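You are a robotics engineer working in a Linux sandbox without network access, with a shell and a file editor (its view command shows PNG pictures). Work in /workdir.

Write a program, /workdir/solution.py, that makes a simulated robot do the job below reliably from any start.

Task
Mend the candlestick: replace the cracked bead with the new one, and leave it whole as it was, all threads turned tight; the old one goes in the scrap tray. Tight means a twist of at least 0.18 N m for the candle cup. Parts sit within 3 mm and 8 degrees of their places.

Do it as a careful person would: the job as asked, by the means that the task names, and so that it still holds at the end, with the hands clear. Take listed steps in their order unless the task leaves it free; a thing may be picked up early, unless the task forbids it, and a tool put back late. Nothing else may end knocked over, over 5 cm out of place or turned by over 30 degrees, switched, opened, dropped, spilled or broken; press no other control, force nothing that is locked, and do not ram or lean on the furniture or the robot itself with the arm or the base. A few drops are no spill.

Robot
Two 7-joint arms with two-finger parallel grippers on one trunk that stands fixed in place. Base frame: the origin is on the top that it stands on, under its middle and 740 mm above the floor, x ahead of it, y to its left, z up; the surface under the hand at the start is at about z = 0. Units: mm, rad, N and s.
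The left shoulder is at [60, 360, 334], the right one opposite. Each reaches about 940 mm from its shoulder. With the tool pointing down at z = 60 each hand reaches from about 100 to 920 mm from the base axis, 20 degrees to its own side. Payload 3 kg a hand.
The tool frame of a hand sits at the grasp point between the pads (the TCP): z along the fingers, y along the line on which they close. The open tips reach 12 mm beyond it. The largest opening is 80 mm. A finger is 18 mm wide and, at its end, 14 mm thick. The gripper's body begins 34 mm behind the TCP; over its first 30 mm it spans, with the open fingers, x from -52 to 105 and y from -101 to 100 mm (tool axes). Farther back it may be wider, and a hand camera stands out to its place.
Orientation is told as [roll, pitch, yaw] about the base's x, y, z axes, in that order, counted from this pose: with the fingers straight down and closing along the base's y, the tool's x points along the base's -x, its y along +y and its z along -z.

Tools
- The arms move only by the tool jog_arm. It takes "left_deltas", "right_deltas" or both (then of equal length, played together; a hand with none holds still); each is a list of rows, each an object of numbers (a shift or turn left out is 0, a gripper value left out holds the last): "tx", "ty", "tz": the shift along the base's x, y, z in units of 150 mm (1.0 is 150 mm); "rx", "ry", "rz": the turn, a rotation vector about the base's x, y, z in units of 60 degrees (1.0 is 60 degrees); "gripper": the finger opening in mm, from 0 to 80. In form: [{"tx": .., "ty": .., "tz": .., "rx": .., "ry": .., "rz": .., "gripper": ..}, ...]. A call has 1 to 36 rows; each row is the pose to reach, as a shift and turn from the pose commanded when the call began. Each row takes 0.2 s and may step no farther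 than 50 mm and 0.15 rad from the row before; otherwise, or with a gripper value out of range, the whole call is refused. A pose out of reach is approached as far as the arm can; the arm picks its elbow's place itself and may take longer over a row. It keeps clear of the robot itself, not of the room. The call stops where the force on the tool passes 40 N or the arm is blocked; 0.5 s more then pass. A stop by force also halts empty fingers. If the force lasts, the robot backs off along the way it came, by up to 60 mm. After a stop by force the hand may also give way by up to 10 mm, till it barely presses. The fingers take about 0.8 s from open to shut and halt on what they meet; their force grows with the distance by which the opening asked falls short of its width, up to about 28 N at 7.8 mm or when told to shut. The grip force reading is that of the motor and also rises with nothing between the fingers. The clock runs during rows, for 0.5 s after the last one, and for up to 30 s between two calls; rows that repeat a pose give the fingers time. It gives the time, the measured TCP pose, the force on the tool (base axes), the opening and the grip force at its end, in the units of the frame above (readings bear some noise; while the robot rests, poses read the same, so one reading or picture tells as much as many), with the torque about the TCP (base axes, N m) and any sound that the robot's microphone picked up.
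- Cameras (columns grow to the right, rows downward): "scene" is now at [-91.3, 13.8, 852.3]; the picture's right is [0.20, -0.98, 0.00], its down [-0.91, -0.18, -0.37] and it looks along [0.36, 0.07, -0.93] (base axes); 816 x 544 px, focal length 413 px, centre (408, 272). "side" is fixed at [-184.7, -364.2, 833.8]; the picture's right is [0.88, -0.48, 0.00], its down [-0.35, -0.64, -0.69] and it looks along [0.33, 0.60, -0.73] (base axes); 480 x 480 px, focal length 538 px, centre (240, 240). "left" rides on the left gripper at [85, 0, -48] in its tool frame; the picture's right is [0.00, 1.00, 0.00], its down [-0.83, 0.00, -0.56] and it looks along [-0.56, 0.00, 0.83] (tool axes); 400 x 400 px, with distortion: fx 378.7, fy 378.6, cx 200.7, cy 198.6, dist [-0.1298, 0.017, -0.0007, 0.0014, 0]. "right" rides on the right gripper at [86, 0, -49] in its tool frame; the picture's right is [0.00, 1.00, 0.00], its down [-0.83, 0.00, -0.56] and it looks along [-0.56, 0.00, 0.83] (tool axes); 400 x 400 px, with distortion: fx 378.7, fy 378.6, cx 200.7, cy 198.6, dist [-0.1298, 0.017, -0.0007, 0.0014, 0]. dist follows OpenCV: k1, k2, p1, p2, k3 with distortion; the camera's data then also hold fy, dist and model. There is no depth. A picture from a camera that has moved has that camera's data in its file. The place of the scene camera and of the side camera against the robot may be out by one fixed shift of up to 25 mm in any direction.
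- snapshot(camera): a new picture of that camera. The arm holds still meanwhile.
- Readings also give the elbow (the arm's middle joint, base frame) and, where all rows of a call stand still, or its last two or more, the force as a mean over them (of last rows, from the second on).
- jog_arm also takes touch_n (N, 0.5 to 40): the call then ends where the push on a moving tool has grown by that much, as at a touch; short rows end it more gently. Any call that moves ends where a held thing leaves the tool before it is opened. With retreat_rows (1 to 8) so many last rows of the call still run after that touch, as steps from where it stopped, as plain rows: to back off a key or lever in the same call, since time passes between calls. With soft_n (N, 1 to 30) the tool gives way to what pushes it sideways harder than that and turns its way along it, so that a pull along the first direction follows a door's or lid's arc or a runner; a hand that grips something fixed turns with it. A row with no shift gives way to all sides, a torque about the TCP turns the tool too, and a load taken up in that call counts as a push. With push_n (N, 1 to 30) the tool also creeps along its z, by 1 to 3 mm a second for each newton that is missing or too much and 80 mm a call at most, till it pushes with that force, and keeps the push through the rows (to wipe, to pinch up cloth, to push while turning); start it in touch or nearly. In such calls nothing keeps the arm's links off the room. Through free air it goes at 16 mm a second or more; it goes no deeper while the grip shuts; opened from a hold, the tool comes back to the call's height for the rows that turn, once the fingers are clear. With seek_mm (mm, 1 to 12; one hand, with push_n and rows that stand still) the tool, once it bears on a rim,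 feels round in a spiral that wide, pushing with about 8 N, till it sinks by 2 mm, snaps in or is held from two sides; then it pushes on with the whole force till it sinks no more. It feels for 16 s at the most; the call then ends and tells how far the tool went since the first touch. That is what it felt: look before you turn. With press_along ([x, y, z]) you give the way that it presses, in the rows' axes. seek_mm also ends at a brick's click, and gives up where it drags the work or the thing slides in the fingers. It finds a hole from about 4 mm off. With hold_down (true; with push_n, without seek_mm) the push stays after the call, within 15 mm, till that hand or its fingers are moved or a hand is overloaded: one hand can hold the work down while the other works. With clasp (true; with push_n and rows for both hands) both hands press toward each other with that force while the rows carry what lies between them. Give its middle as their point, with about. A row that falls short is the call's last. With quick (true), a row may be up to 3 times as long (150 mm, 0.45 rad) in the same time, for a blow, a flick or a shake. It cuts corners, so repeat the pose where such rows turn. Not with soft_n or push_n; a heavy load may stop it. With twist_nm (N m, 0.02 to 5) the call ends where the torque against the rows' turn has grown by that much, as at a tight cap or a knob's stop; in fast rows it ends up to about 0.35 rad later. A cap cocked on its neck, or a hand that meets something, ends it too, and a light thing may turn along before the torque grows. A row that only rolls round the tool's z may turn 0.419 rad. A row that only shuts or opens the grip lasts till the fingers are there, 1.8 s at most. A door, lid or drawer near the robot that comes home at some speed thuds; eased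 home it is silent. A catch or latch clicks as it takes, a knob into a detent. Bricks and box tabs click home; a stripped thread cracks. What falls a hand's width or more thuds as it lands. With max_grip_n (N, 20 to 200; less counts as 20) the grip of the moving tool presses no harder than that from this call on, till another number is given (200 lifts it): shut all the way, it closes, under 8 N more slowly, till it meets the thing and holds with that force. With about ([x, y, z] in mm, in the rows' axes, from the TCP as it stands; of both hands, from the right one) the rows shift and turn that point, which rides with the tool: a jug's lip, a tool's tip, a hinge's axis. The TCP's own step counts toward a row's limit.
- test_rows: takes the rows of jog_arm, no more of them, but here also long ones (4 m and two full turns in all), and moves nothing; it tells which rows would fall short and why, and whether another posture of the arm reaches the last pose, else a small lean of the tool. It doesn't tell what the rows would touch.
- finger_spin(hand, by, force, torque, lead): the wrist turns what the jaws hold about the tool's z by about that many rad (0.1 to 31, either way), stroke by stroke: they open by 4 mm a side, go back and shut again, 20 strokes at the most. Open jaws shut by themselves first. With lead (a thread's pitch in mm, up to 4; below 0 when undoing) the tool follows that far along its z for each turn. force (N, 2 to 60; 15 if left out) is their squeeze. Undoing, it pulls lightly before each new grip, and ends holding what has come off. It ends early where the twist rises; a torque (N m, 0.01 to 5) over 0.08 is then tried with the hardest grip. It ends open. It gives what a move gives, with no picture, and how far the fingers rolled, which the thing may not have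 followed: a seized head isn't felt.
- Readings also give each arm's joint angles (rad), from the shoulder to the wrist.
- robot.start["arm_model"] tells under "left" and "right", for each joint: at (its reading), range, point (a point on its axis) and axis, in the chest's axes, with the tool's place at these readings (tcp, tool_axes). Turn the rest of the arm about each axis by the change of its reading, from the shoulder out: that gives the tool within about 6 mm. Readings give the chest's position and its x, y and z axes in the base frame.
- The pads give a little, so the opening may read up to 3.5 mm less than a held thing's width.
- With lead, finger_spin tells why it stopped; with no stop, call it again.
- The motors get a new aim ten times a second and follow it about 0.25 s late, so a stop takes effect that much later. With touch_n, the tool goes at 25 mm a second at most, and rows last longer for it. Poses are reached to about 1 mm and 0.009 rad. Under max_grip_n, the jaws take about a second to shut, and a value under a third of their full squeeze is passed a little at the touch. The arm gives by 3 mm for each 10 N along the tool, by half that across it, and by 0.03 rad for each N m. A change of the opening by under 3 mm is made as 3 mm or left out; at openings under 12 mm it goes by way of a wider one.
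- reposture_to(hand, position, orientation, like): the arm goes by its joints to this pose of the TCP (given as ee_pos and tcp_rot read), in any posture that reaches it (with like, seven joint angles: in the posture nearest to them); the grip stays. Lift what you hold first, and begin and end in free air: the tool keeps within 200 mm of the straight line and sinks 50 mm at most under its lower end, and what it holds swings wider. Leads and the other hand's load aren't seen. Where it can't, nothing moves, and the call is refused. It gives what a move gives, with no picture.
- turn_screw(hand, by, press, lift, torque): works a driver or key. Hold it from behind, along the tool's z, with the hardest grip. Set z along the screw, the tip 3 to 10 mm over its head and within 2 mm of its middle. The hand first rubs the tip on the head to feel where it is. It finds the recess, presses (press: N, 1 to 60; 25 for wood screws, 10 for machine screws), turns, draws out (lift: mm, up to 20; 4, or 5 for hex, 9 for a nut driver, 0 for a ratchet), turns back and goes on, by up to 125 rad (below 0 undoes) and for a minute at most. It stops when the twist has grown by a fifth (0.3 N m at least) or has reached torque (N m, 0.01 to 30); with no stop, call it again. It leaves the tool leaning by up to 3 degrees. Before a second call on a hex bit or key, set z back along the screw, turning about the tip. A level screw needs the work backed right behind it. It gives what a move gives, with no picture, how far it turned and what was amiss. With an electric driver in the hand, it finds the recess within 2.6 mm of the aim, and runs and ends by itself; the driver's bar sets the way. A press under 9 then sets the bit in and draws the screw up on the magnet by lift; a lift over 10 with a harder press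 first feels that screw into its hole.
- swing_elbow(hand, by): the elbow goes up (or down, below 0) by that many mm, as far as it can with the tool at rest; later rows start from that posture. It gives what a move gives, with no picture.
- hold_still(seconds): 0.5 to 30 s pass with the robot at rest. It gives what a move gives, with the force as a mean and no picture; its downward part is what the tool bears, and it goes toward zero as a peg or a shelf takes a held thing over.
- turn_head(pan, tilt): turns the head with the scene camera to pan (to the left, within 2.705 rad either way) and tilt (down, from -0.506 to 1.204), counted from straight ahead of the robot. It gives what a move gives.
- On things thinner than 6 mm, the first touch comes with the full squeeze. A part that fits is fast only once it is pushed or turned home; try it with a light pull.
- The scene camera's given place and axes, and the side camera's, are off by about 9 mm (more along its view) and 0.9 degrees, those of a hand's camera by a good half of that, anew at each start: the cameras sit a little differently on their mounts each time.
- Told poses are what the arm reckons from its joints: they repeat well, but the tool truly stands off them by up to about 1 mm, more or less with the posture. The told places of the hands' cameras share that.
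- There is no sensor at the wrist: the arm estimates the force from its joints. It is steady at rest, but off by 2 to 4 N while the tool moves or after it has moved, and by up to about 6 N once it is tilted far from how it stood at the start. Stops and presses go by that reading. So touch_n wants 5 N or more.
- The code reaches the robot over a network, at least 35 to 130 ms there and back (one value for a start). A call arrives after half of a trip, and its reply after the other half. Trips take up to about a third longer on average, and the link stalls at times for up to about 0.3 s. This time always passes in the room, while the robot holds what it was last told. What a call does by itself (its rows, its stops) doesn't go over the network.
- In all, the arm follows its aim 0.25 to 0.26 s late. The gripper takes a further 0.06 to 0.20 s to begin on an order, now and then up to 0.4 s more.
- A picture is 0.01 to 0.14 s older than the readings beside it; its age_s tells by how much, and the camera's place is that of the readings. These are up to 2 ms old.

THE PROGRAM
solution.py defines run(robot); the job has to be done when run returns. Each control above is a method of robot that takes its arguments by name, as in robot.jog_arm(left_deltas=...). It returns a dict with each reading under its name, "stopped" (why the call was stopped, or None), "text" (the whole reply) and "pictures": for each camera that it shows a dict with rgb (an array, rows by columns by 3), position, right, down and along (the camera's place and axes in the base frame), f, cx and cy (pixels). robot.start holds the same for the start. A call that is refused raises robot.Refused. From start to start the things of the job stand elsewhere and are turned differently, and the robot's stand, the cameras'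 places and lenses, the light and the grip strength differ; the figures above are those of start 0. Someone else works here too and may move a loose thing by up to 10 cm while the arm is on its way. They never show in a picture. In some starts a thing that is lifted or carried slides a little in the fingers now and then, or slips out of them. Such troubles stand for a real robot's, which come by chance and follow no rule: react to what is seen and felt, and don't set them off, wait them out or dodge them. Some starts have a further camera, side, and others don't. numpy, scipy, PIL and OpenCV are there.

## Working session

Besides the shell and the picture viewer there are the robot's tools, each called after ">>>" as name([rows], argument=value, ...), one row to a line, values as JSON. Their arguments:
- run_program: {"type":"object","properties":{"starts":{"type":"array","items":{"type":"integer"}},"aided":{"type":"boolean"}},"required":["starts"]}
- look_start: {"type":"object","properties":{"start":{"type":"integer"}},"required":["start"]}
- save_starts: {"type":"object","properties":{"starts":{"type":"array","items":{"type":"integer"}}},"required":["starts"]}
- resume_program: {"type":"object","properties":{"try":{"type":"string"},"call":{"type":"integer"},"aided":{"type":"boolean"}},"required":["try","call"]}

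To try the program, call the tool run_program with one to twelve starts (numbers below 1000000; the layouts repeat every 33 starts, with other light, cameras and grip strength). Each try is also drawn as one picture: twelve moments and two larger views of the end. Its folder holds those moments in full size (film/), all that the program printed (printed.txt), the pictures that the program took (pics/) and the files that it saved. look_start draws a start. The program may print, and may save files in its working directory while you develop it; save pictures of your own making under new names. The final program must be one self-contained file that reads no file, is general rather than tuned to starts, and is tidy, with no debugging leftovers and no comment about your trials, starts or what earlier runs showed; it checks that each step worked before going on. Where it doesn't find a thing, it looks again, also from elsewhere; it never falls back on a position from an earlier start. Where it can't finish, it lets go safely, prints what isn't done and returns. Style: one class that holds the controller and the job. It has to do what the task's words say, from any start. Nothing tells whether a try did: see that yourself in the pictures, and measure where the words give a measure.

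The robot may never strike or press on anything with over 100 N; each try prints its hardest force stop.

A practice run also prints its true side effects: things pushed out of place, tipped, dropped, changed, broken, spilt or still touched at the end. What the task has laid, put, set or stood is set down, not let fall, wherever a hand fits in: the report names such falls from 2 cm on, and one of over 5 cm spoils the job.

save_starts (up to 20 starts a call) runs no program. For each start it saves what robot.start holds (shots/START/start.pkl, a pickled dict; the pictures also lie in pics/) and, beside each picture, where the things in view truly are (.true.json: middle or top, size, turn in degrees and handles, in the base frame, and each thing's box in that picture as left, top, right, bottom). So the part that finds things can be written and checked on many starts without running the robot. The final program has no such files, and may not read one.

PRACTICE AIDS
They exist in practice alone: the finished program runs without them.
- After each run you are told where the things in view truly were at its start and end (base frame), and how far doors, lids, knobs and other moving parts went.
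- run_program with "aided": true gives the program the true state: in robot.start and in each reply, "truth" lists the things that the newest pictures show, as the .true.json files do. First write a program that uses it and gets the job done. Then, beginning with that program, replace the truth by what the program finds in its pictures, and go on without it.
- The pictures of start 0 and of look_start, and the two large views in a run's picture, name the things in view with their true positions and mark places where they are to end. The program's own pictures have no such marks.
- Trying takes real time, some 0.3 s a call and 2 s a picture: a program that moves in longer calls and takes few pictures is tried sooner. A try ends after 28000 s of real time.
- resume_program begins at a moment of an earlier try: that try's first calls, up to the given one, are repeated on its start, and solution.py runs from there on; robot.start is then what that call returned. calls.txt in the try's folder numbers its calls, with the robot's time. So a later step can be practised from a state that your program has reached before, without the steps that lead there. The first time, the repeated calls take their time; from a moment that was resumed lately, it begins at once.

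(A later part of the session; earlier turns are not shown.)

```bash
cd /workdir; cat src/c_see.py
```

```text
    # ------------------------------------------------------------------ pictures

    @staticmethod
    def frame(axis):
        """The shortest turn that takes the vertical to axis."""
        pivot = np.cross(UP, axis) + [1e-9, 0, 0]
        angle = math.atan2(np.linalg.norm(pivot), axis[2])
        return Rotation.from_rotvec(pivot / np.linalg.norm(pivot) * angle).as_matrix()

    @staticmethod
    def ring(radius, height, count=16):
        angles = np.arange(count) * 2 * np.pi / count
        return np.stack([radius * np.cos(angles), radius * np.sin(angles), np.full(count, height)], 1)

    @staticmethod
    def grid(centre, radius, step):
        """A column of level points around centre."""
        ticks = np.arange(-radius, radius + step / 2, step)
        return centre + np.stack(np.meshgrid(ticks, ticks, [0]), -1).reshape(-1, 1, 3)

    def view(self, camera=None):
        """Take a picture and prepare it for the search of colours and edges."""
        camera = camera or self.hand
        view = dict(self.robot.snapshot(camera=camera)["pictures"][camera], camera=camera, likeness={})
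        view["axes"] = np.array([view["right"], view["down"], view["along"]], float).T
        view["rgb"] = np.asarray(view["rgb"], np.float32)
        soft = cv2.GaussianBlur(view["rgb"], (0, 0), 1.0) + 6
        view["light"] = soft.mean(2)
        chroma = np.log(soft[..., [0, 2]] / soft[..., 1:2])
        table = self.sample(chroma, self.project(view, self.grid(MIDDLE, 170, 8)))[:, 0]
        table = table[np.linalg.norm(table - TABLE_COLOUR, axis=1) < 0.12]
        if camera not in self.cast and len(table) > 150:
            self.cast[camera] = np.median(table, 0) - TABLE_COLOUR
        view["chroma"] = (chroma - self.cast.get(camera, 0)).astype(np.float32)
        view["blinds"] = []
        if camera in HANDS:
            (place, turn), gap = self.pose(), self.reading("opening") / 2
            finger = np.array([(x, gap + y, z) for x in (-11, 11) for y, z in ((0, 13), (16, 13), (0, -34), (30, -34))])
            view["blinds"] = [place + (finger * [1, side, 1]) @ turn.T for side in (-1, 1)]
        return view

    def likeness(self, view, name):
        """How much each pixel looks like the colour of a thing, from 0 to 1."""
        if name == "dark":
            return np.log(view["light"]) / -0.45
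        if name == "ground":
            return np.maximum(self.likeness(view, "table"), self.likeness(view, "tray"))
        if name not in view["likeness"]:
            a, b, spread = (np.array(value, np.float32) for value in COLOURS[name])
            along = ((view["chroma"] - a) @ (b - a) / ((b - a) @ (b - a))).clip(0, 1)
            off = view["chroma"] - a - along[..., None] * (b - a)
            view["likeness"][name] = np.exp(-(off ** 2).sum(2) / (2 * spread ** 2))
        return view["likeness"][name]

    def eye(self, view):
        """A camera's place and axes, with what has been learnt about its mount."""
        mount = self.mount[view["camera"]]
        return view["position"] + view["axes"] @ mount[:3], view["axes"] @ Rotation.from_rotvec(mount[3:]).as_matrix()

    def project(self, view, points):
        """The pixels at which a picture shows points."""
        place, axes = self.eye(view)
        local = (points - place) @ axes
        x, y = (np.clip(local[..., k] / local[..., 2].clip(10, None), -1.3, 1.3) for k in (0, 1))
        k1, k2, p1, p2, k3 = view.get("dist", (0, 0, 0, 0, 0))
        r = x * x + y * y
        gain = 1 + r * (k1 + r * (k2 + r * k3))
        x, y = x * gain + 2 * p1 * x * y + p2 * (r + 2 * x * x), y * gain + p1 * (r + 2 * y * y) + 2 * p2 * x * y
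        return np.stack([view["f"] * x + view["cx"], view.get("fy", view["f"]) * y + view["cy"]], -1)

    def ahead(self, view, points):
        """Which points lie in front of the camera."""
        place, axes = self.eye(view)
        return (points - place) @ axes[:, 2] > 20

    @staticmethod
    def sample(image, pixels):
        """An image's values at a table of pixels; zero outside."""
        return cv2.remap(image, pixels.astype(np.float32), None, cv2.INTER_LINEAR)

    def stack_bodies(self, place, stack):
        """The candlestick with these parts on it, as (name, middle, axes) for each body."""
        bodies = [("foot", place, np.eye(3))] + [(name, place + PARTS[name]["seat"] * UP, np.eye(3)) for name in stack]
        return bodies + ([] if "cup" in stack else [("rod " + stack[-1], place, np.eye(3))])

    @staticmethod
    def pieces(name):
        """The convex pieces of a body; "rod" with a part's name is the bare rod above that part."""
        if not name.startswith("rod"):
            return SHAPES[name]
        under = PARTS[name.split()[1]]
        return [[(3, under["seat"] + under["height"] / 2), (3, ROD_TOP - 0.8), (2.2, ROD_TOP)]]

    def outlines(self, view, bodies, others=()):
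        """The visible outlines of bodies, which others may hide, and a mask of all that they cover.

        Each outline is (index of the body, points in its frame, normals in the picture, colour inside).
        """
        eye = self.eye(view)[0]
        solids = [(np.linalg.norm(middle + axes[:, 2] * np.mean(piece, 0)[1] - eye), index, piece)
                  for index, (name, middle, axes) in enumerate([*bodies, *others]) if self.ahead(view, middle)
                  for piece in self.pieces(name)]
        solids += [(0, None, blind) for blind in view["blinds"]]
        covered = np.zeros(view["light"].shape, np.uint8)
        found = []

        def add(index, loop, colour, low=-np.inf, high=np.inf):
            pixels = self.project(view, middle + loop @ axes.T)
            length = np.r_[0, np.linalg.norm(np.roll(pixels, -1, 0) - pixels, axis=1).clip(1e-6).cumsum()]
            steps = np.linspace(0, length[-1], int(np.clip(length[-1] / 5, 16, 90)), endpoint=False)
            points, before, after = (
                np.stack([np.interp(steps + d, length[:-1], c, period=length[-1]) for c in loop.T], 1)
                for d in (0, -1.5, 1.5))
            at, before, after = (self.project(view, middle + p @ axes.T) for p in (points, before, after))
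            normals = (after - before)[:, ::-1] * [1, -1]
            normals *= np.sign(((at - at.mean(0)) * normals).sum()) / (np.linalg.norm(normals, axis=1)[:, None] + 1e-9)
            seen = ((at > 2) & (at < np.array(covered.shape[::-1]) - 3)).all(1)
            seen &= (self.sample(covered, at[None])[0] == 0) & (points[:, 2] > low + 0.1) & (points[:, 2] < high - 0.1)
            if seen.any():
                found.append((index, points[seen], normals[seen], colour))

        for _, index, piece in sorted(solids, key=first):
            if index is None:
                hull = cv2.convexHull(self.project(view, piece).astype(np.float32))[:, 0]
            else:
                name, middle, axes = [*bodies, *others][index]
                surface = np.concatenate([self.ring(radius, height, 64) for radius, height in piece])
                pixels = self.project(view, middle + surface @ axes.T).astype(np.float32)
                corners = cv2.convexHull(pixels, returnPoints=False)[:, 0]
                hull = pixels[corners]
                lowest, last = piece == self.pieces(name)[0], piece == self.pieces(name)[-1]
                joints = -np.inf if lowest else piece[0][1], np.inf if last else piece[-1][1]
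                if index < len(bodies) and np.ptp(hull, axis=0).min() > 1:
                    colour = name if name in COLOURS else "dark" if name == "foot" else None
                    add(index, surface[corners], colour, *joints)
                    for radius, height, inside, steep in RINGS.get(name.split()[0], ()) * last:
                        sight = (eye - middle) @ axes - height * UP
                        if sight[2] * np.sign(height) > steep * np.linalg.norm(sight):
                            add(index, self.ring(radius, height, 64), inside)
            cv2.fillConvexPoly(covered, hull.round().astype(np.int32), 255)
            cv2.polylines(covered, [hull.round().astype(np.int32)], True, 255, 3)
        return found, covered

    def edges(self, view, pixels, normals, colour, reach):
        """The best edge within reach of each pixel along its normal: how far out, and whether it is clear."""
        steps = np.arange(-reach - 4, reach + 4.01, 0.5)
        rays = pixels[:, None] + steps[:, None] * normals[:, None]
        aside = normals[:, None, ::-1] * [1, -1]
        profile = np.mean([self.sample(view["rgb"], rays + aside * d) for d in (-1.2, 0, 1.2)], 0)
        profile = 255 * (profile / 255) ** 2
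        slope = profile[:, 7:-5] - profile[:, 5:-7] + 0.6 * (profile[:, 8:-4] - profile[:, 4:-8])
        strength = np.linalg.norm(slope, axis=2)
        merit = strength / (2 * profile[:, 6:-6].mean(2) + 25) * np.exp(-0.3 * (steps[6:-6] / reach) ** 2)
        if colour in ("dark", "bright"):
            merit *= (slope.sum(2) > 0) == (colour == "dark")
        elif colour:
            like = self.sample(self.likeness(view, colour), rays)
            merit *= (0.35 + like[:, :-12]) * (1.2 - like[:, 12:])
        inside = ((rays > 1) & (rays < np.array(view["light"].shape[::-1]) - 2)).all(2)
        merit *= inside[:, 4:-8] & inside[:, 8:-4]
        peaks = (strength[:, 1:-1] >= strength[:, :-2]) & (strength[:, 1:-1] > strength[:, 2:])
        rows, best = np.arange(len(pixels)), (merit[:, 1:-1] * peaks).argmax(1) + 1
        a, b, c = (strength[rows, best + d] for d in (-1, 0, 1))
        offset = steps[best + 6] + 0.25 * (c - a) / np.maximum(2 * b - a - c, 1e-6)
        return offset, peaks[rows, best - 1] & (merit[rows, best] > 0.05)

    def fit(self, views, build, spread, reaches=(7, 4, 2.5), others=()):
        """Fit the bodies that build(values) gives to the edges in views.

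        spread tells how far each value may lie from zero. Gives the values, for each body the share
        of its outline that was found in its place, and a merit by which to compare fits.
        """
        values = np.zeros(len(spread))
        for reach in reaches:
            bodies, marks = build(values), []
            for view in views:
                for index, points, normals, colour in self.outlines(view, bodies, others)[0]:
                    pixels = self.project(view, bodies[index][1] + points @ bodies[index][2].T)
                    offset, clear = self.edges(view, pixels, normals, colour, reach)
                    marks.append((view, index, points, normals, (pixels * normals).sum(1) + offset, clear))

            def misses(values):
                bodies = build(values)
                return [(self.project(view, bodies[index][1] + points @ bodies[index][2].T) * normals).sum(1) - edge
                        for view, index, points, normals, edge, _ in marks]

            def errors(values):
                off = np.concatenate([[]] + [miss[mark[-1]] for miss, mark in zip(misses(values), marks)])
                scale = reach / 4
                return np.r_[np.sign(off) * scale * np.sqrt(np.log1p((off / scale) ** 2)), values / spread]

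            values = least_squares(errors, values, x_scale=spread, max_nfev=15).x
        sought, found = np.zeros((2, len(build(values))))
        for miss, mark in zip(misses(values), marks):
            sought[mark[1]] += len(miss)
            found[mark[1]] += (mark[-1] & (abs(miss) < 1.4)).sum()
        return values, found / sought.clip(8), (found - 0.4 * sought).sum()

    def bodies(self, but=None):
        """The candlestick, the loose parts and the held one as they are known, except but."""
        found = [(name, centre, self.frame(axis)) for name, (centre, axis) in self.loose.items() if name != but]
        if self.stick is not None and but != "stick":
            found += self.stack_bodies(self.stick, self.stack)
        if self.held and but != self.held[0]:
            (name, centre, axis), (place, turn) = self.held, self.pose()
            found.append((name, place + turn @ centre, self.frame(turn @ axis)))
        return found

    def probes(self, name):
        """Sets of a colour, points about a thing's place that show it, and points that don't."""
        ring = self.ring
        if name == "stick":
            radius, height, seat = itemgetter("radius", "height", "seat")(PARTS[self.stack[-1]])
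            return [("dark", ring(45, 17), ring(60, 0)), ("table", ring(62, 0), ring(10, 51)),
                    (self.stack[-1], ring(0.75 * radius, seat + 0.3 * height), ring(40, seat))]
        if name == "tray":
            edge = ring(2, 0, 24) + [0, 0, 1]
            edge[:, :2] /= abs(edge[:, :2]).max(1, keepdims=True)
            inner, outer = (edge * [TRAY[0] + d, TRAY[1] + d, 18] for d in (-6, 8))
            return [("tray", inner, outer), ("table", outer, inner)]
        if name == "leaflet":
            length, depth, height = LEAFLET
            edge = [(u, 0) for u in np.linspace(-1, 1, 12)] + [(u, v) for u in (-1, 1) for v in (0.1, 0.2, 0.3, 0.4)]
            inner = np.array([(u * (length - 9), depth * (v - 0.96), height * (v + 0.04)) for u, v in edge])
            outer = np.array([(u * (length + 12), depth * (v - 1) - (0 if v else 12), height * v) for u, v in edge])
            return [("paper", inner, outer), ("table", outer, inner)]
        radius = PARTS[name]["radius"]
        inner, outer = np.r_[ring(0.72 * radius, 0, 12), ring(0.45 * radius, 0, 6)], ring(34, 0)
        return [(name, inner, outer), ("ground", outer, inner)]

    def locate(self, view, name, centre, radius):
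        """Search a picture for a thing within radius of centre: its rough place, yaw and score."""
        free = (self.outlines(view, [], self.bodies(name))[1] == 0).astype(np.float32)
        if name in PARTS and self.leaflet is not None:
            ticks = np.linspace(-1, 1, 15)
            tent = np.array([(u, v, 1 - abs(v)) for u in ticks for v in ticks]) * LEAFLET
            tent = tent @ self.spin(2, self.leaflet[2]).T + [*self.leaflet[:2], 0]
            pixels = self.project(view, tent[self.ahead(view, tent)])
            if len(pixels):
                cv2.fillConvexPoly(free, cv2.convexHull(pixels.round().astype(np.int32)), 0)
        probes = [(np.dstack([self.likeness(view, colour) * free, free]), *sides)
                  for colour, *sides in self.probes(name)]
        yaws = {"tray": YAWS[:12], "leaflet": np.arange(-8, 9) * 0.08 - np.pi / 2}.get(name, np.zeros(1))
        step = {"tray": 9, "leaflet": 12}.get(name, max(3, radius / 80))
        for fine in (False, True):
            places, scores = self.grid(centre, radius, step), []
            for yaw in yaws:
                score = np.ones(len(places))
                for thing, blank in self.blanks:
                    score *= (thing != name) | (np.linalg.norm(places[:, 0, :2] - blank[:2], axis=1) > 25)
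                for image, *sides in probes:
                    inner, outer = (self.sample(image, self.project(view, places + side @ self.spin(2, yaw).T)).mean(1)
                                    for side in sides)
                    contrast = inner[:, 0] / (inner[:, 1] + 1e-6) - outer[:, 0] / (outer[:, 1] + 1e-6)
                    in_view = np.minimum(inner[:, 1], outer[:, 1])
                    score = score * contrast.clip(0, 1.2) * (2.5 * in_view - 0.5).clip(0, 1)
                scores.append(score ** (1 / len(probes)))
            scores = np.array(scores)
            row, best = np.unravel_index(scores.argmax(), scores.shape)
            if fine:
                weight = (scores - 0.95 * scores.max()).clip(0) + 1e-12
                return weight.sum(0) @ places[:, 0] / weight.sum(), weight.sum(1) @ yaws / weight.sum(), scores.max()
            centre, radius, step = places[best, 0], 2 * step, step / 4
            yaws = yaws[row] + (np.arange(-4, 5) * (yaws[1] - yaws[0]) / 4 if len(yaws) > 1 else np.zeros(1))
```

```bash
cd /workdir; cat src/d_look.py
```

```text
    # ------------------------------------------------------------------ finding things

    def watch(self, target, distance, lean, extra=0.0):
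        """Take a picture of target with the hand's camera, from the side that is easiest."""
        turns = self.aim(YAWS, lean)
        places = target - turns @ (LENS + distance * SIGHT)
        ways = self.ways(places[:, None], turns[:, None], extra=extra)
        row = self.enter(way for way in ways if self.rooms(way[2], self.obstacles()).min() > 15)
        return self.view(), YAWS[row]

    def notice(self, view, name, centre=MIDDLE, radius=420):
        """Note where a picture shows a thing; tells whether it does."""
        height = PARTS[name]["height"] / 2 if name in PARTS else 0
        place, yaw, score = self.locate(view, name, np.array([*centre[:2], height]), radius)
        if score < 0.5:
            return False
        if name in PARTS:
            self.loose[name] = place, UP
        else:
            setattr(self, name, place if name == "stick" else (*place[:2], yaw))
        return True

    def survey(self):
        """Get both arms out of the way and look over the table from the head."""
        for self.hand in HANDS:
            self.stand_by()
        self.now = self.robot.turn_head(pan=0.0, tilt=1.2)
        self.overview = self.view("scene")
        self.notice(self.overview, "leaflet", *LEAFLET_SITE)
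        self.lost = [name for name in ("stick", "tray", "new") if not self.notice(self.overview, name)]
        self.surveyed = self.stick
        if self.stick is not None:
            self.take_over(min(HANDS, key=self.handicap))

    def handicap(self, hand):
        """What it costs an arm to work at the candlestick."""
        self.hand = hand
        turns = self.aim(YAWS, PARTS["cracked"]["lean"])
        paths = self.paths(np.tile(self.stick + PARTS["cracked"]["seat"] * UP, (len(YAWS), 1)), turns, 100)
        ways = self.strokes(np.pi)[0], self.ways(paths, turns[:, None], "cracked", 60)
        return sum(way[0][0] if way else 50 for way in ways) + self.stick[1] * SHOULDER[hand][1] / 40000

    def take_over(self, hand):
        """Go on with this hand, the other standing by."""
        self.swap = False
        self.hand = HANDS[1 - HANDS.index(hand)]
        self.stand_by()
        self.hand = hand

    def lookouts(self):
        """Pictures in which to search, from more and more places."""
        yield self.view()
        self.stand_by()
        yield self.view("scene")
        for x, y in ((90, 0), (250, -180), (250, 180), (60, 190), (60, -190), (330, 0), (300, 400), (300, -400)):
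            try:
                yield self.watch(np.array([x, y, 0.0]), 380, 0.7)[0]
            except LookupError:
                continue

    def search(self, name):
        """Find a thing that isn't where it was thought to be."""
        if name in PARTS and self.on_rod(name):
            self.stack.append(name)
        elif not any(self.notice(view, name, MIDDLE, 480) for view in self.lookouts()):
            self.blanks = []
            self.troubles += 5
            raise RuntimeError(f"can't find {NAMES[name]}")
        self.lost.remove(name)

    def miss(self, name, place):
        """Give a thing up for lost, as it isn't at place."""
        self.loose.pop(name, None)
        self.lost.insert(0, name)
        self.blanks.append((name, place))
        raise RuntimeError(f"{NAMES[name]} isn't where it was")

    def doubt(self, but):
        """Have the other loose things looked for again, as one of them may have been moved into the way."""
        self.lost += [name for name in (*self.loose, "tray") if name not in (but, "cracked", *self.lost)]

    def on_rod(self, name):
        """Whether a part has dropped onto the rod."""
        next_up = [part for order in (FOUND, MENDED) for part in order[len(self.stack):][:1]]
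        if self.stick is None or name in self.loose or name not in next_up:
            return False
        view = self.watch(self.stick + 110 * UP, 220, 0.0)[0]
        return self.fit_stick([view], self.stack + [name], (14, 7, 4, 2.5))[1][len(self.stack) + 1] > 0.55

    def fit_stick(self, views, stack, reaches, mount=False):
        """Fit the candlestick, its parts with their play on the rod, and if asked the camera's mount."""
        guess = self.mount[self.hand]

        def build(values):
            if mount:
                self.mount[self.hand] = guess + values[-6:]
            bodies = self.stack_bodies(self.stick + [*values[:2], 0], stack)
            for k, name in enumerate(stack):
                play = [*values[3 + 2 * k:5 + 2 * k], values[2] * (name == "cup")]
                bodies[k + 1] = name, bodies[k + 1][1] + play, np.eye(3)
            return bodies

        spread = [10, 10, 3] + [0.4, 0.4] * len(stack) + [5, 5, 7, 0.006, 0.006, 0.006] * mount
        values, support, _ = self.fit(views, build, np.array(spread), reaches, self.bodies("stick"))
        return build(values), support

    def sight_stick(self, view):
        """Measure the candlestick; gives the middle of its top part."""
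        for again in (False, True):
            if again and not self.notice(view, "stick", self.stick, 130):
                break
            bodies, support = self.fit_stick([view], self.stack, (14, 7, 4, 2.5))
            if support[len(self.stack)] > 0.45 and np.sort(support)[-2] > 0.45:
                self.stick = bodies[0][1]
                return bodies[len(self.stack)][1]
        return self.miss("stick", self.stick)

    def calibrate(self):
        """Learn how the hand's camera sits from several views of the candlestick, and right the survey."""
        views, yaws = [], []
        for height, distance, lean in ((120, 235, 0.0), (135, 200, 0.0), (150, 180, 0.6), (160, 150, 0.0)):
            alike = sum(np.maximum(np.cos(YAWS - yaw) + 0.4, 0) for yaw in yaws) if lean == 0 else 0
            try:
                view, yaw = self.watch(self.stick + height * UP, distance, lean, 3 * alike)
            except LookupError:
                continue
            if not views and not self.notice(view, "stick", self.stick, 130):
                self.miss("stick", self.stick)
            views.append(view)
            yaws += [yaw] * (lean == 0)
        if len(views) < 3:
            raise LookupError(f"the {self.hand} arm has too few views of the candlestick")
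        for _ in range(3):
            bodies, support = self.fit_stick(views, self.stack, (24, 14, 8, 4, 2.5), mount=True)
            self.stick = bodies[0][1]
        if min(np.median(support), support[len(self.stack)]) < 0.6:
            self.mount[self.hand] = np.zeros(6)
            raise RuntimeError("the views of the candlestick don't agree")
        if not self.calibrated and self.surveyed is not None and np.linalg.norm(self.stick - self.surveyed) < 55:
            self.mount["scene"][:3] = (self.stick - self.surveyed) @ self.overview["axes"]
            self.notice(self.overview, "leaflet", *LEAFLET_SITE)
            for name in {"tray", "new"} - set(self.lost):
                self.notice(self.overview, name)
        self.calibrated.add(self.hand)

    def resting(self, name, place, axis):
        """The middle of a part that lies at place with its axis so, on the table or in the tray."""
        level = (np.concatenate(SHAPES[name]) @ [math.hypot(*axis[:2]), -axis[2]]).max()
        return np.array([*place[:2], level + TRAY[3] * self.in_tray(place)])

    def in_tray(self, place, margin=0):
        if self.tray is None:
            return False
        local = (place[:2] - self.tray[:2]) @ self.spin(2, self.tray[2])[:2, :2]
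        return bool((abs(local) < np.array(TRAY[:2]) - margin).all())

    def sight_loose(self, view, name):
        """Measure where a loose part lies and how; gives its middle and its axis."""
        known, (x, y, z) = self.loose[name]
        if not self.notice(view, name, known, 130):
            self.miss(name, known)
        place, others = self.loose[name][0], self.bodies(name)
        blob = np.float32(self.likeness(view, name) * (self.outlines(view, [], others)[1] == 0) > 0.5)
        for _ in range(3):
            places = self.grid(place, 27, 1.5)
            place = np.average(places[:, 0], 0, self.sample(blob, self.project(view, places))[:, 0] + 1e-3)

        def attempt(shift, yaw, tilt, give):
            def build(values):
                axis = self.spin(2, yaw + values[3]) @ self.spin(1, tilt + values[4]) @ UP
                return [(name, self.resting(name, place + shift, axis) + values[:3], self.frame(axis))]

            values, support, merit = self.fit([view], build, np.array([8, 8, 0.5, 0.3, give]), (16, 9, 5, 2.5), others)
            _, centre, axes = build(values)[0]
            ray = centre - self.eye(view)[0]
            return merit, support[0], centre - values[2] * ray / ray[2], axes[:, 2]

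        best = max((attempt(shift, 0, 0, 1e-4) for shift in (0 * UP, *self.ring(5, 0, 5))), key=first)
        if best[1] < 0.8 or z < 0.98:
            tilts, give = CUP_TILTS if name == "cup" else BEAD_TILTS
            starts = [(known - place, math.atan2(y, x), math.atan2(math.hypot(x, y), z))]
            starts += [(0, yaw, tilt) for yaw in YAWS[::2] for tilt in tilts]
            tilted = max((attempt(*start, give) for start in starts), key=first)
            best = tilted if tilted[0] > best[0] + 5 * (z > 0.98) and tilted[3][2] < 0.98 else best
        if best[1] < 0.45:
            self.miss(name, place)
        self.loose[name] = best[2:]
        return best[2:]

    def sight_held(self, view):
        """Measure how the held part sits between the fingers; tells whether it could be made out."""
        (name, centre, axis), (place, turn) = self.held, self.pose()

        def attempt(sag, tilt):
            def posed(values):
                return centre + values[:3] - sag * UP @ turn, Rotation.from_rotvec([*values[3:], 0]).apply(axis)

            def build(values):
                middle, along = posed(values)
                return [(name, place + turn @ middle, self.frame(turn @ along))]

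            values, support, merit = self.fit([view], build, np.array([0.8, 1, 0.8, tilt / 10, tilt]), (12, 6, 3, 2.5))
            return merit, support[0], *posed(values)

        best = attempt(0, 1e-4)
        for tilt, margin in ((1e-4, 3), (0.15, 8)):
            other = max((attempt(sag, tilt) for sag in (-3, 0, 3, 6, 10)), key=first)
            if other[0] > best[0] + margin and (tilt < 0.1 or other[3] @ axis < math.cos(0.07)):
                best = other
        if best[1] > 0.5:
            self.held = name, *best[2:]
        return best[1] > 0.5
```

```bash
cd /workdir; cat src/e_job.py
```

```text
    # ------------------------------------------------------------------ handling the parts

    @staticmethod
    def paths(places, turns, rise=0):
        """For each pose, the tool's path in along its own axis and then straight up by rise."""
        back = turns[:, :, 2] * BACK_OFF
        ups = [places + height * UP for height in np.linspace(0, rise, 4)[1:] if rise]
        return np.stack([places - back, places - back / 2, places, *ups], 1)

    @staticmethod
    def finger_drop(name, turns):
        """How far the lowest corner of the fingers lies under the TCP when they stand around a part."""
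        spread = PARTS[name]["width"] / 2 + 22
        return 9 * abs(turns[..., 2, 0]) + spread * abs(turns[..., 2, 1]) - 12 * turns[..., 2, 2]

    def grasp(self, name, centre, turns):
        """Where the TCP goes to take a part, high enough for the fingers to clear the table."""
        places = centre - turns @ PARTS[name]["hold"]
        lowest = TRAY[3] * self.in_tray(centre) + self.finger_drop(name, turns) + 1.3
        places[..., 2] = np.maximum(places[..., 2], lowest)
        return places

    def holding(self):
        return self.reading("opening") > 10

    def snug(self):
        """Whether the fingers stand as far apart as the held part is wide."""
        return -5 < self.reading("opening") - PARTS[self.held[0]]["width"] < 1.5

    def seize(self, name, centre, axis, turn):
        """Go in from the look-out pose and shut the fingers on a part."""
        place = self.grasp(name, centre, turn)
        self.grip(PARTS[name]["width"] + 16)
        self.slide(place - (BACK_OFF - 8) * turn[:, 2], turn)
        if self.reach(place, turn, 6, touch_n=10):
            self.grip(0)
            here, axes = self.pose()
            self.held = name, (centre - here) @ axes * [1, 0, 1], axis @ axes
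            if self.snug():
                return
        elif name in self.loose:
            self.doubt(name)
        self.let_go(name)
        raise RuntimeError(f"the fingers missed {NAMES[name]}")

    def let_go(self, name):
        """Open the fingers and draw them back along their own line."""
        self.grip(PARTS[name]["width"] + 14)
        self.held = None
        place, turn = self.pose()
        self.slide(place - BACK_OFF * turn[:, 2], step=15)

    def take_bead(self, name):
        """Lift the top bead off the rod."""
        part = PARTS[name]
        planned, turns = self.stick + part["seat"] * UP, self.aim(YAWS, part["lean"])
        rise = ROD_TOP + 12 + part["height"] / 2 - part["seat"]
        paths = self.paths(self.grasp(name, planned, turns), turns, rise)
        turn = turns[self.enter(self.ways(paths, turns[:, None], name, part["width"] + 16))]
        centre = self.sight_stick(self.view())
        if np.linalg.norm(centre - planned) > 6:
            return
        self.seize(name, centre, UP, turn)
        self.stack.pop()
        self.check(not self.slide(self.pose()[0] + rise * UP, turn, 7), f"{NAMES[name]} didn't come off cleanly")

    def upper(self, name, along):
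        """A part's axis in the tool frame; of a bead's two ends, the one that is easier to turn up."""
        easiest = UP @ self.aim(0, np.mean(TABLE_LEANS))
        return along if name == "cup" else np.where((along @ easiest)[..., None] < 0, -along, along)

    def grasps(self, name, yaws, tips):
        """Tool axes, tipped sideways by tips, with which to take a loose part, and the ways to them."""
        part, (centre, axis) = PARTS[name], self.loose[name]
        leant = self.spin(0, np.array(tips)[:, None]) @ self.aim(0, LEANS)
        turns = (self.spin(2, yaws + math.atan2(axis[1], axis[0]))[:, None, None] @ leant).reshape(-1, 3, 3)
        places, along = self.grasp(name, centre, turns), self.upper(name, axis @ turns)
        askew = np.arccos((along @ (UP @ self.aim(0, part["lean"]))).clip(-1, 1))
        lean = np.arctan2(along[:, 0], -along[:, 2])
        costs = 12 * askew + 10 * (askew > part["askew"] - 0.03) + 40 * abs(lean - lean.clip(*TABLE_LEANS))
        costs += 40 * (abs(along[:, 1]) - 0.2).clip(0)
        on_pads = (abs(np.einsum("ni,nij->nj", centre - places, turns)) < PADS).all(1)
        keep = on_pads & (abs(along[:, 1]) < (0.15 + max(tips) if name == "cup" else 0.75))
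        turns, paths = turns[keep], self.paths(places[keep], turns[keep])
        return turns, self.ways(paths, turns[:, None], name, part["width"] + 16, costs[keep])

    def pick(self, name, make_room=True):
        """Take up a loose part, as nearly as can be in the way that the rod needs, or a neighbour that hems it in."""
        planned, axis = self.loose[name]
        turns, ways = self.grasps(name, YAWS, [0.0])
        if not ways:
            turns, ways = self.grasps(name, np.r_[YAWS, YAWS + YAWS[1] / 2], [-0.22, -0.11, 0.0, 0.11, 0.22])
        if not ways and np.linalg.norm(self.sight_loose(self.watch(planned, 220, 0.7)[0], name)[0] - planned) > 2:
            return
        for other, (centre, _) in self.loose.items():
            hems = other != name and np.linalg.norm(centre - planned) < 100 and not self.in_tray(centre)
            if not ways and make_room and hems:
                self.shunned += [planned, centre]
                self.pick(other, False)
                return
        turn = turns[self.enter(ways)]
        centre, seen = self.sight_loose(self.view(), name)
        if np.linalg.norm(centre - planned) > 6 or (seen @ axis if name == "cup" else abs(seen @ axis)) < 0.97:
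            return
        self.seize(name, centre, turn @ self.upper(name, seen @ turn), turn)
        del self.loose[name]
        if not self.fit_for_rod():
            self.shunned.append(centre)
        stopped = self.slide(self.pose()[0] - BACK_OFF * turn[:, 2], step=12)
        self.check(not stopped, f"{NAMES[name]} didn't come up cleanly")

    def uprights(self, yaws):
        """Tool axes that hold the part upright."""
        axis = self.held[2]
        level = self.aim(0, math.atan2(axis[0], -axis[2]))
        return self.spin(2, yaws) @ self.frame(level @ axis).T @ level

    def landing(self, spot, turn):
        """Where the TCP stands when the held part rests at spot."""
        name, centre, axis = self.held
        place = self.resting(name, spot, turn @ axis) - turn @ centre
        place[2] = max(place[2], TRAY[3] * self.in_tray(spot) + self.finger_drop(name, turn) + 1.3)
        return place

    def carry(self, spots, costs):
        """Bring the held part over the best of some spots, as upright as can be; gives that spot and the tool's axes.

        A cup that can't be stood up is laid with its mouth toward the hand, from where the next grasp can do it.
        """
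        (name, _, axis), yaws = self.held, YAWS[::2] if len(spots) > 3 else YAWS
        tilts = np.arccos((self.aim(0, LEANS) @ axis)[:, 2].clip(-1, 1))
        leans = LEANS[np.argsort(np.where((name == "cup") & (tilts > 0.4), 1 + abs(tilts - 1.9), tilts))]
        for turns in (self.uprights(yaws), *self.aim(yaws, leans[:, None])):
            places = np.array([self.landing(spot, turn) for spot in spots for turn in turns])
            turns, extra = np.tile(turns, (len(spots), 1, 1)), np.repeat(costs, len(yaws))
            ways = self.ways(self.paths(places, turns), turns[:, None], None, PARTS[name]["width"] + 14, extra)
            if ways:
                break
        row = self.enter(ways)
        return spots[row // len(yaws)], turns[row]

    def set_down(self, spot, turn):
        """Lower the held part till it rests at spot, let go of it and see how it lies."""
        name = self.held[0]
        place = self.landing(spot, turn)
        if not self.slide(place - 9 * turn[:, 2] + 2 * UP, turn, 12, touch_n=14):
            self.slide(np.array([*place[:2], place[2] + 3]), turn, 5, touch_n=10)
            self.slide(place - 0.7 * UP, turn, 1.5, touch_n=6)
        self.check(self.holding(), f"{NAMES[name]} has left the fingers")
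        if self.pose()[0][2] > place[2] + 12:
            self.slide(place - BACK_OFF * turn[:, 2], turn)
            self.doubt(name)
            raise RuntimeError(f"something is in the way of {NAMES[name]}")
        self.let_go(name)
        self.loose[name] = self.resting(name, spot, UP), UP
        self.sight_loose(self.view(), name)

    def bare(self, view, spots, radius):
        """Whether a picture shows nothing but the table's top and known things around each spot."""
        patch = np.concatenate([self.ring(radius * share, 0) for share in (0.3, 0.65, 1)])
        known = np.maximum(self.likeness(view, "table"), self.outlines(view, [], self.bodies())[1])
        return (self.sample(known, self.project(view, spots[:, None] + patch)) > 0.15).mean(1) > 0.93

    def on_table(self, spots):
        """Whether spots lie amid the things that stand on the table, and so can't be beyond its edge."""
        feet = [np.array([(x, y, 0) for x in (0, 130) for y in (-360, 360)]), self.stick + self.ring(60, 0)]
        if self.tray is not None:
            feet.append([*self.tray[:2], 0] + self.ring(TRAY[1], 0))
        if self.leaflet is not None:
            feet.append([*self.leaflet[:2], 0] + np.outer((-1, 1), self.spin(2, self.leaflet[2])[:, 0] * LEAFLET[0]))
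        hull = cv2.convexHull(np.concatenate(feet)[:, :2].astype(np.float32))
        return np.array([cv2.pointPolygonTest(hull, (float(x), float(y)), False) >= 0 for x, y, _ in spots])

    def park(self):
        """Stand the held part on a free spot of the table."""
        spots = self.grid(MIDDLE + [40, 0, 0], 330, 30)[:, 0]
        spots = spots[self.on_table(spots) & self.bare(self.overview, spots, 50)]
        room = self.gaps(np.c_[spots + 20 * UP, np.zeros(len(spots))], self.obstacles())
        free = (room > 45) & np.array([not self.in_tray(spot) for spot in spots])
        if "new" in self.loose:
            room = np.minimum(room, np.linalg.norm(spots - self.loose["new"][0], axis=1) - 50)
        costs = np.linalg.norm(spots - self.stick, axis=1) / 70 + 150 / room.clip(10, 90)
        for centre in self.shunned:
            costs += 12 * np.exp(-((spots - centre)[:, :2] ** 2).sum(1) / 50 ** 2)
        best = []
        for i in np.argsort(costs):
            if free[i] and len(best) < 16 and (np.linalg.norm(spots[best] - spots[i], axis=1) > 40).all():
                best.append(i)
        self.check(best, "no spot of the table is free")
        spot, turn = self.carry(spots[best], costs[best])
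        view = self.view()
        self.shunned.append(spot)
        if self.bare(view, spot[None], 26)[0]:
            self.sight_held(view)
            self.set_down(spot, turn)
            self.shunned.pop()
        else:
            for name in ["tray", *self.loose]:
                self.notice(view, name, spot, 100)

    def scrap(self):
        """Lay the cracked bead in the tray."""
        planned = np.array([*self.tray[:2], 0])
        shifts = np.array([[0.0, 0, 0], [22, 0, 0], [-22, 0, 0]]) @ self.spin(2, self.tray[2]).T
        spot, turn = self.carry(planned + shifts, np.array([0, 1.5, 1.5]))
        view = self.view()
        if not self.notice(view, "tray", planned, 130):
            self.miss("tray", planned)
        if np.linalg.norm(self.tray[:2] - planned[:2]) > 5:
            return
        self.sight_held(view)
        self.set_down(spot + [*self.tray[:2], 0] - planned, turn)

    def fit_for_rod(self):
        """Whether the held part sits so between the fingers that it can go on the rod."""
        name, _, axis = self.held
        return self.snug() and axis @ (UP @ self.aim(0, PARTS[name]["lean"])) > math.cos(PARTS[name]["askew"])

    def over_rod(self, turn, gap):
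        """Where the TCP stands when the held part's lower opening is gap over the rod's tip."""
        name, centre, axis = self.held
        return self.stick + (ROD_TOP + gap) * UP - turn @ (centre - axis * PARTS[name]["height"] / 2)

    def thread(self):
        """Bring the held part over the rod and lower it to its seat."""
        name, part, planned = self.held[0], PARTS[self.held[0]], self.stick
        depth = ROD_TOP + part["height"] / 2 - part["seat"] - THREAD * (name == "cup")
        turns = self.uprights(YAWS)
        hover = self.over_rod(turns, 10)
        aside = hover - 32 * turns[:, :, 0] * [1, 1, 0] / np.linalg.norm(turns[:, :2, 0], axis=1)[:, None]
        descent = self.paths(self.over_rod(turns, -depth), turns, depth + 10)[:, ::-1]
        paths = np.concatenate([aside[:, None], descent], 1)
        self.enter(self.ways(paths, turns[:, None], self.stack[-1], part["width"] + 14))
        view = self.view()
        made_out = self.sight_held(view)
        self.sight_stick(view)
        if not (made_out and self.fit_for_rod()) or self.misses % 5 == 4:
            self.misses += 1
            return self.park()
        if np.linalg.norm(self.stick - planned) > 6:
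            return None
        turn = self.pose()[1]
        turn = self.frame(turn @ self.held[2]).T @ turn
        across = turn[:, 1] if self.misses % 10 > 4 else np.cross(turn[:, 1], UP)
        tip = self.over_rod(turn, 0) + (0, 0, 0.9, -0.9, 0)[self.misses % 5] * across
        self.check(not self.slide(tip + 10 * UP, turn) and self.reach(tip + 3 * UP, turn), "can't get over the rod")
        self.slide(tip - min(depth + 1.5, 9) * UP, turn, 1.5, touch_n=12)
        if tip[2] - self.pose()[0][2] < min(depth - 3, 5) and not (name == "cup" and self.lifts_stick()):
            self.misses += 1
            self.slide(tip + 10 * UP, turn, 6)
            raise RuntimeError(f"{NAMES[name]} didn't find the rod")
        for _ in range(3):
            if self.pose()[0][2] > tip[2] - depth + 1.5:
                self.slide(tip - depth * UP, turn, 5, touch_n=10)
        self.check(self.snug(), f"{NAMES[name]} has slipped in the fingers")
        self.misses = 0
        self.stack.append(name)
        self.let_go(name)
        self.sight_stick(self.view())
        return None

    # ------------------------------------------------------------------ the cup's thread

    def strokes(self, angle):
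        """The ways to turn the cup by angle, or by as much of it as the arm can, and that much."""
        place = self.stick + (PARTS["cup"]["seat"] + PARTS["cup"]["hold"][2]) * UP
        for span in angle * np.array([1, 2 / 3, 1 / 3]):
            angles = np.r_[0, 0, np.linspace(0, span, math.ceil(abs(span) / 0.4) + 1)]
            heights = np.r_[BACK_OFF, BACK_OFF / 2, angles[2:] * 0]
            paths = np.tile(place + heights[:, None] * UP, (len(YAWS), 1, 1))
            ways = self.ways(paths, self.aim(YAWS[:, None] + angles, 0.0), "cup", 50, 3 * abs(angle - span))
            if ways:
                break
        return ways, span

    def stroke(self, angle, step):
        """Take the cup and turn it by angle, or as far as the arm can, pressing the foot to the table.

        Gives the cup's height before the stroke, or None where the candlestick had been moved.
        """
        planned, (ways, span) = self.stick, self.strokes(angle)
        turn = self.aim(YAWS[self.enter(ways)], 0.0)
        centre = self.sight_stick(self.view())
        if np.linalg.norm(self.stick - planned) > 6:
            return None
        self.seize("cup", centre, UP, turn)
        self.held = None
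        if self.roll(span, step, 4, push_n=float(np.clip(0.42 * self.reading("grip_force"), 10, 14))):
            self.let_go("cup")
            raise RuntimeError("the stroke on the cup was stopped")
        self.wound -= span
        return centre[2]

    def unscrew(self):
        """Turn the cup back by a stroke, and lift it off once its thread should have run out."""
        height = self.stroke(np.pi, 0.3) if self.seat else self.stroke(0.9, 0.08)
        if height is None:
            return
        self.seat = self.seat or height
        if self.wound > -1:
            self.let_go("cup")
            return
        self.held = "cup", np.array(PARTS["cup"]["hold"], float), UP @ self.pose()[1]
        if self.lifts_stick():
            self.let_go("cup")
            self.wound = np.pi
            raise RuntimeError("the cup is still on its thread")
        self.stack.pop()
        self.wound = 0.0
        self.slide(self.pose()[0] + 18 * UP, step=8)

    def lifts_stick(self):
        """Lift the cup a little and see whether the candlestick comes along; if so, set it down again."""
        start, turn = self.pose()
        self.reach(start + 12 * UP, turn, 3)
        view, standing = self.view(), self.stick
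        merits = []
        for self.stick in (standing + 10 * UP, standing):
            merits.append(self.fit_stick([view], self.stack[:4], (7, 4, 2.5))[1][:-1].sum())
        if merits[0] > merits[1]:
            self.slide(start, turn, 2, touch_n=10)
        return merits[0] > merits[1]

    def tighten(self):
        """Screw the cup on by a stroke, short and slow near its seat, and measure the twist."""
        left = THREAD * 2 * np.pi - self.wound
        short = 0.28 if self.twists and left < -0.5 else 0.45
        height = self.stroke(-min(left, np.pi), 0.3) if left > 0.5 else self.stroke(-short, 0.06)
        if height is None:
            return
        loaded = self.reading("moment")[2]
        self.grip(PARTS["cup"]["width"] + 14)
        twist = loaded - self.reading("moment")[2]
        self.let_go("cup")
        if left <= 0.5 and height > self.seat + 1.5 and twist < TIGHT:
            self.wound -= np.pi
        elif left <= 0.5 and twist > TIGHT:
            self.twists.append(twist)
        if len(self.twists) > 1 and sum(self.twists) > 2.75 * TIGHT:
            self.twists.pop(0)
            self.check(self.sight_stick(self.view())[2] < self.seat + 1.5, "the cup isn't down on its seat")
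            self.tight = True

    # ------------------------------------------------------------------ the job

    def next_step(self):
        """Do what the state of the work calls for."""
        if self.held and not self.holding():
            self.lost.insert(0, self.held[0])
            self.let_go(self.held[0])
        if "cracked" in self.loose:
            self.scrapped = self.in_tray(self.loose["cracked"][0], 15)
        due = MENDED[len(self.stack)] if self.scrapped and len(self.stack) < len(MENDED) else None
        if self.overview is None:
            self.survey()
        elif self.swap and self.held:
            self.park()
        elif self.swap:
            self.take_over(HANDS[1 - HANDS.index(self.hand)])
        elif "stick" in self.lost:
            self.search("stick")
        elif self.hand not in self.calibrated:
            self.calibrate()
        elif self.lost:
            self.search(self.lost[0])
        elif self.held and self.held[0] == "cracked":
            self.scrap()
        elif self.held and self.held[0] == due and self.fit_for_rod():
            self.thread()
        elif self.held:
            self.park()
        elif "cracked" in self.stack and self.stack[-1] == "cup":
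            self.unscrew()
        elif "cracked" in self.stack:
            self.take_bead(self.stack[-1])
        elif not self.scrapped:
            self.pick("cracked")
        elif due:
            self.pick(due)
        else:
            self.tighten()

    def attempt(self, step):
        """Run a step, and learn from its trouble if it has any."""
        self.entered = []
        try:
            step()
        except (RuntimeError, LookupError, ValueError, cv2.error, self.robot.Refused) as trouble:
            print(f"Trouble: {trouble}.")
            self.troubles += 1
            for joints in self.entered:
                self.shun(joints)
            self.swap = self.swap or isinstance(trouble, LookupError)

    def lay_aside(self):
        """Lower the held part straight down till it touches something, and let go of it."""
        place, turn = self.pose()
        self.slide(self.landing(place * [1, 1, 0], turn) * UP + place * [1, 1, 0], turn, touch_n=8)
        self.let_go(self.held[0])

    def run(self):
        """Work till the cup is tight or nothing helps, then empty the hand, draw back and tell how things stand."""
        for _ in range(MOST_STEPS):
            if not self.tight and self.troubles < MOST_TROUBLES:
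                self.attempt(self.next_step)
        for step in (self.park, self.park, self.lay_aside):
            if self.held and self.holding():
                self.attempt(step)
        self.held = None
        self.attempt(self.stand_by)
        undone = [f"{NAMES[name]} isn't on the rod" for name in MENDED if name not in self.stack]
        undone += ["the cracked bead isn't in the tray"] * (not self.scrapped)
        undone += ["the cup isn't tight"] * (not self.tight)
        print(f"Not done: {'; '.join(undone)}." if undone else "The candlestick is mended.")


def run(robot):
    Mender(robot).run()
```

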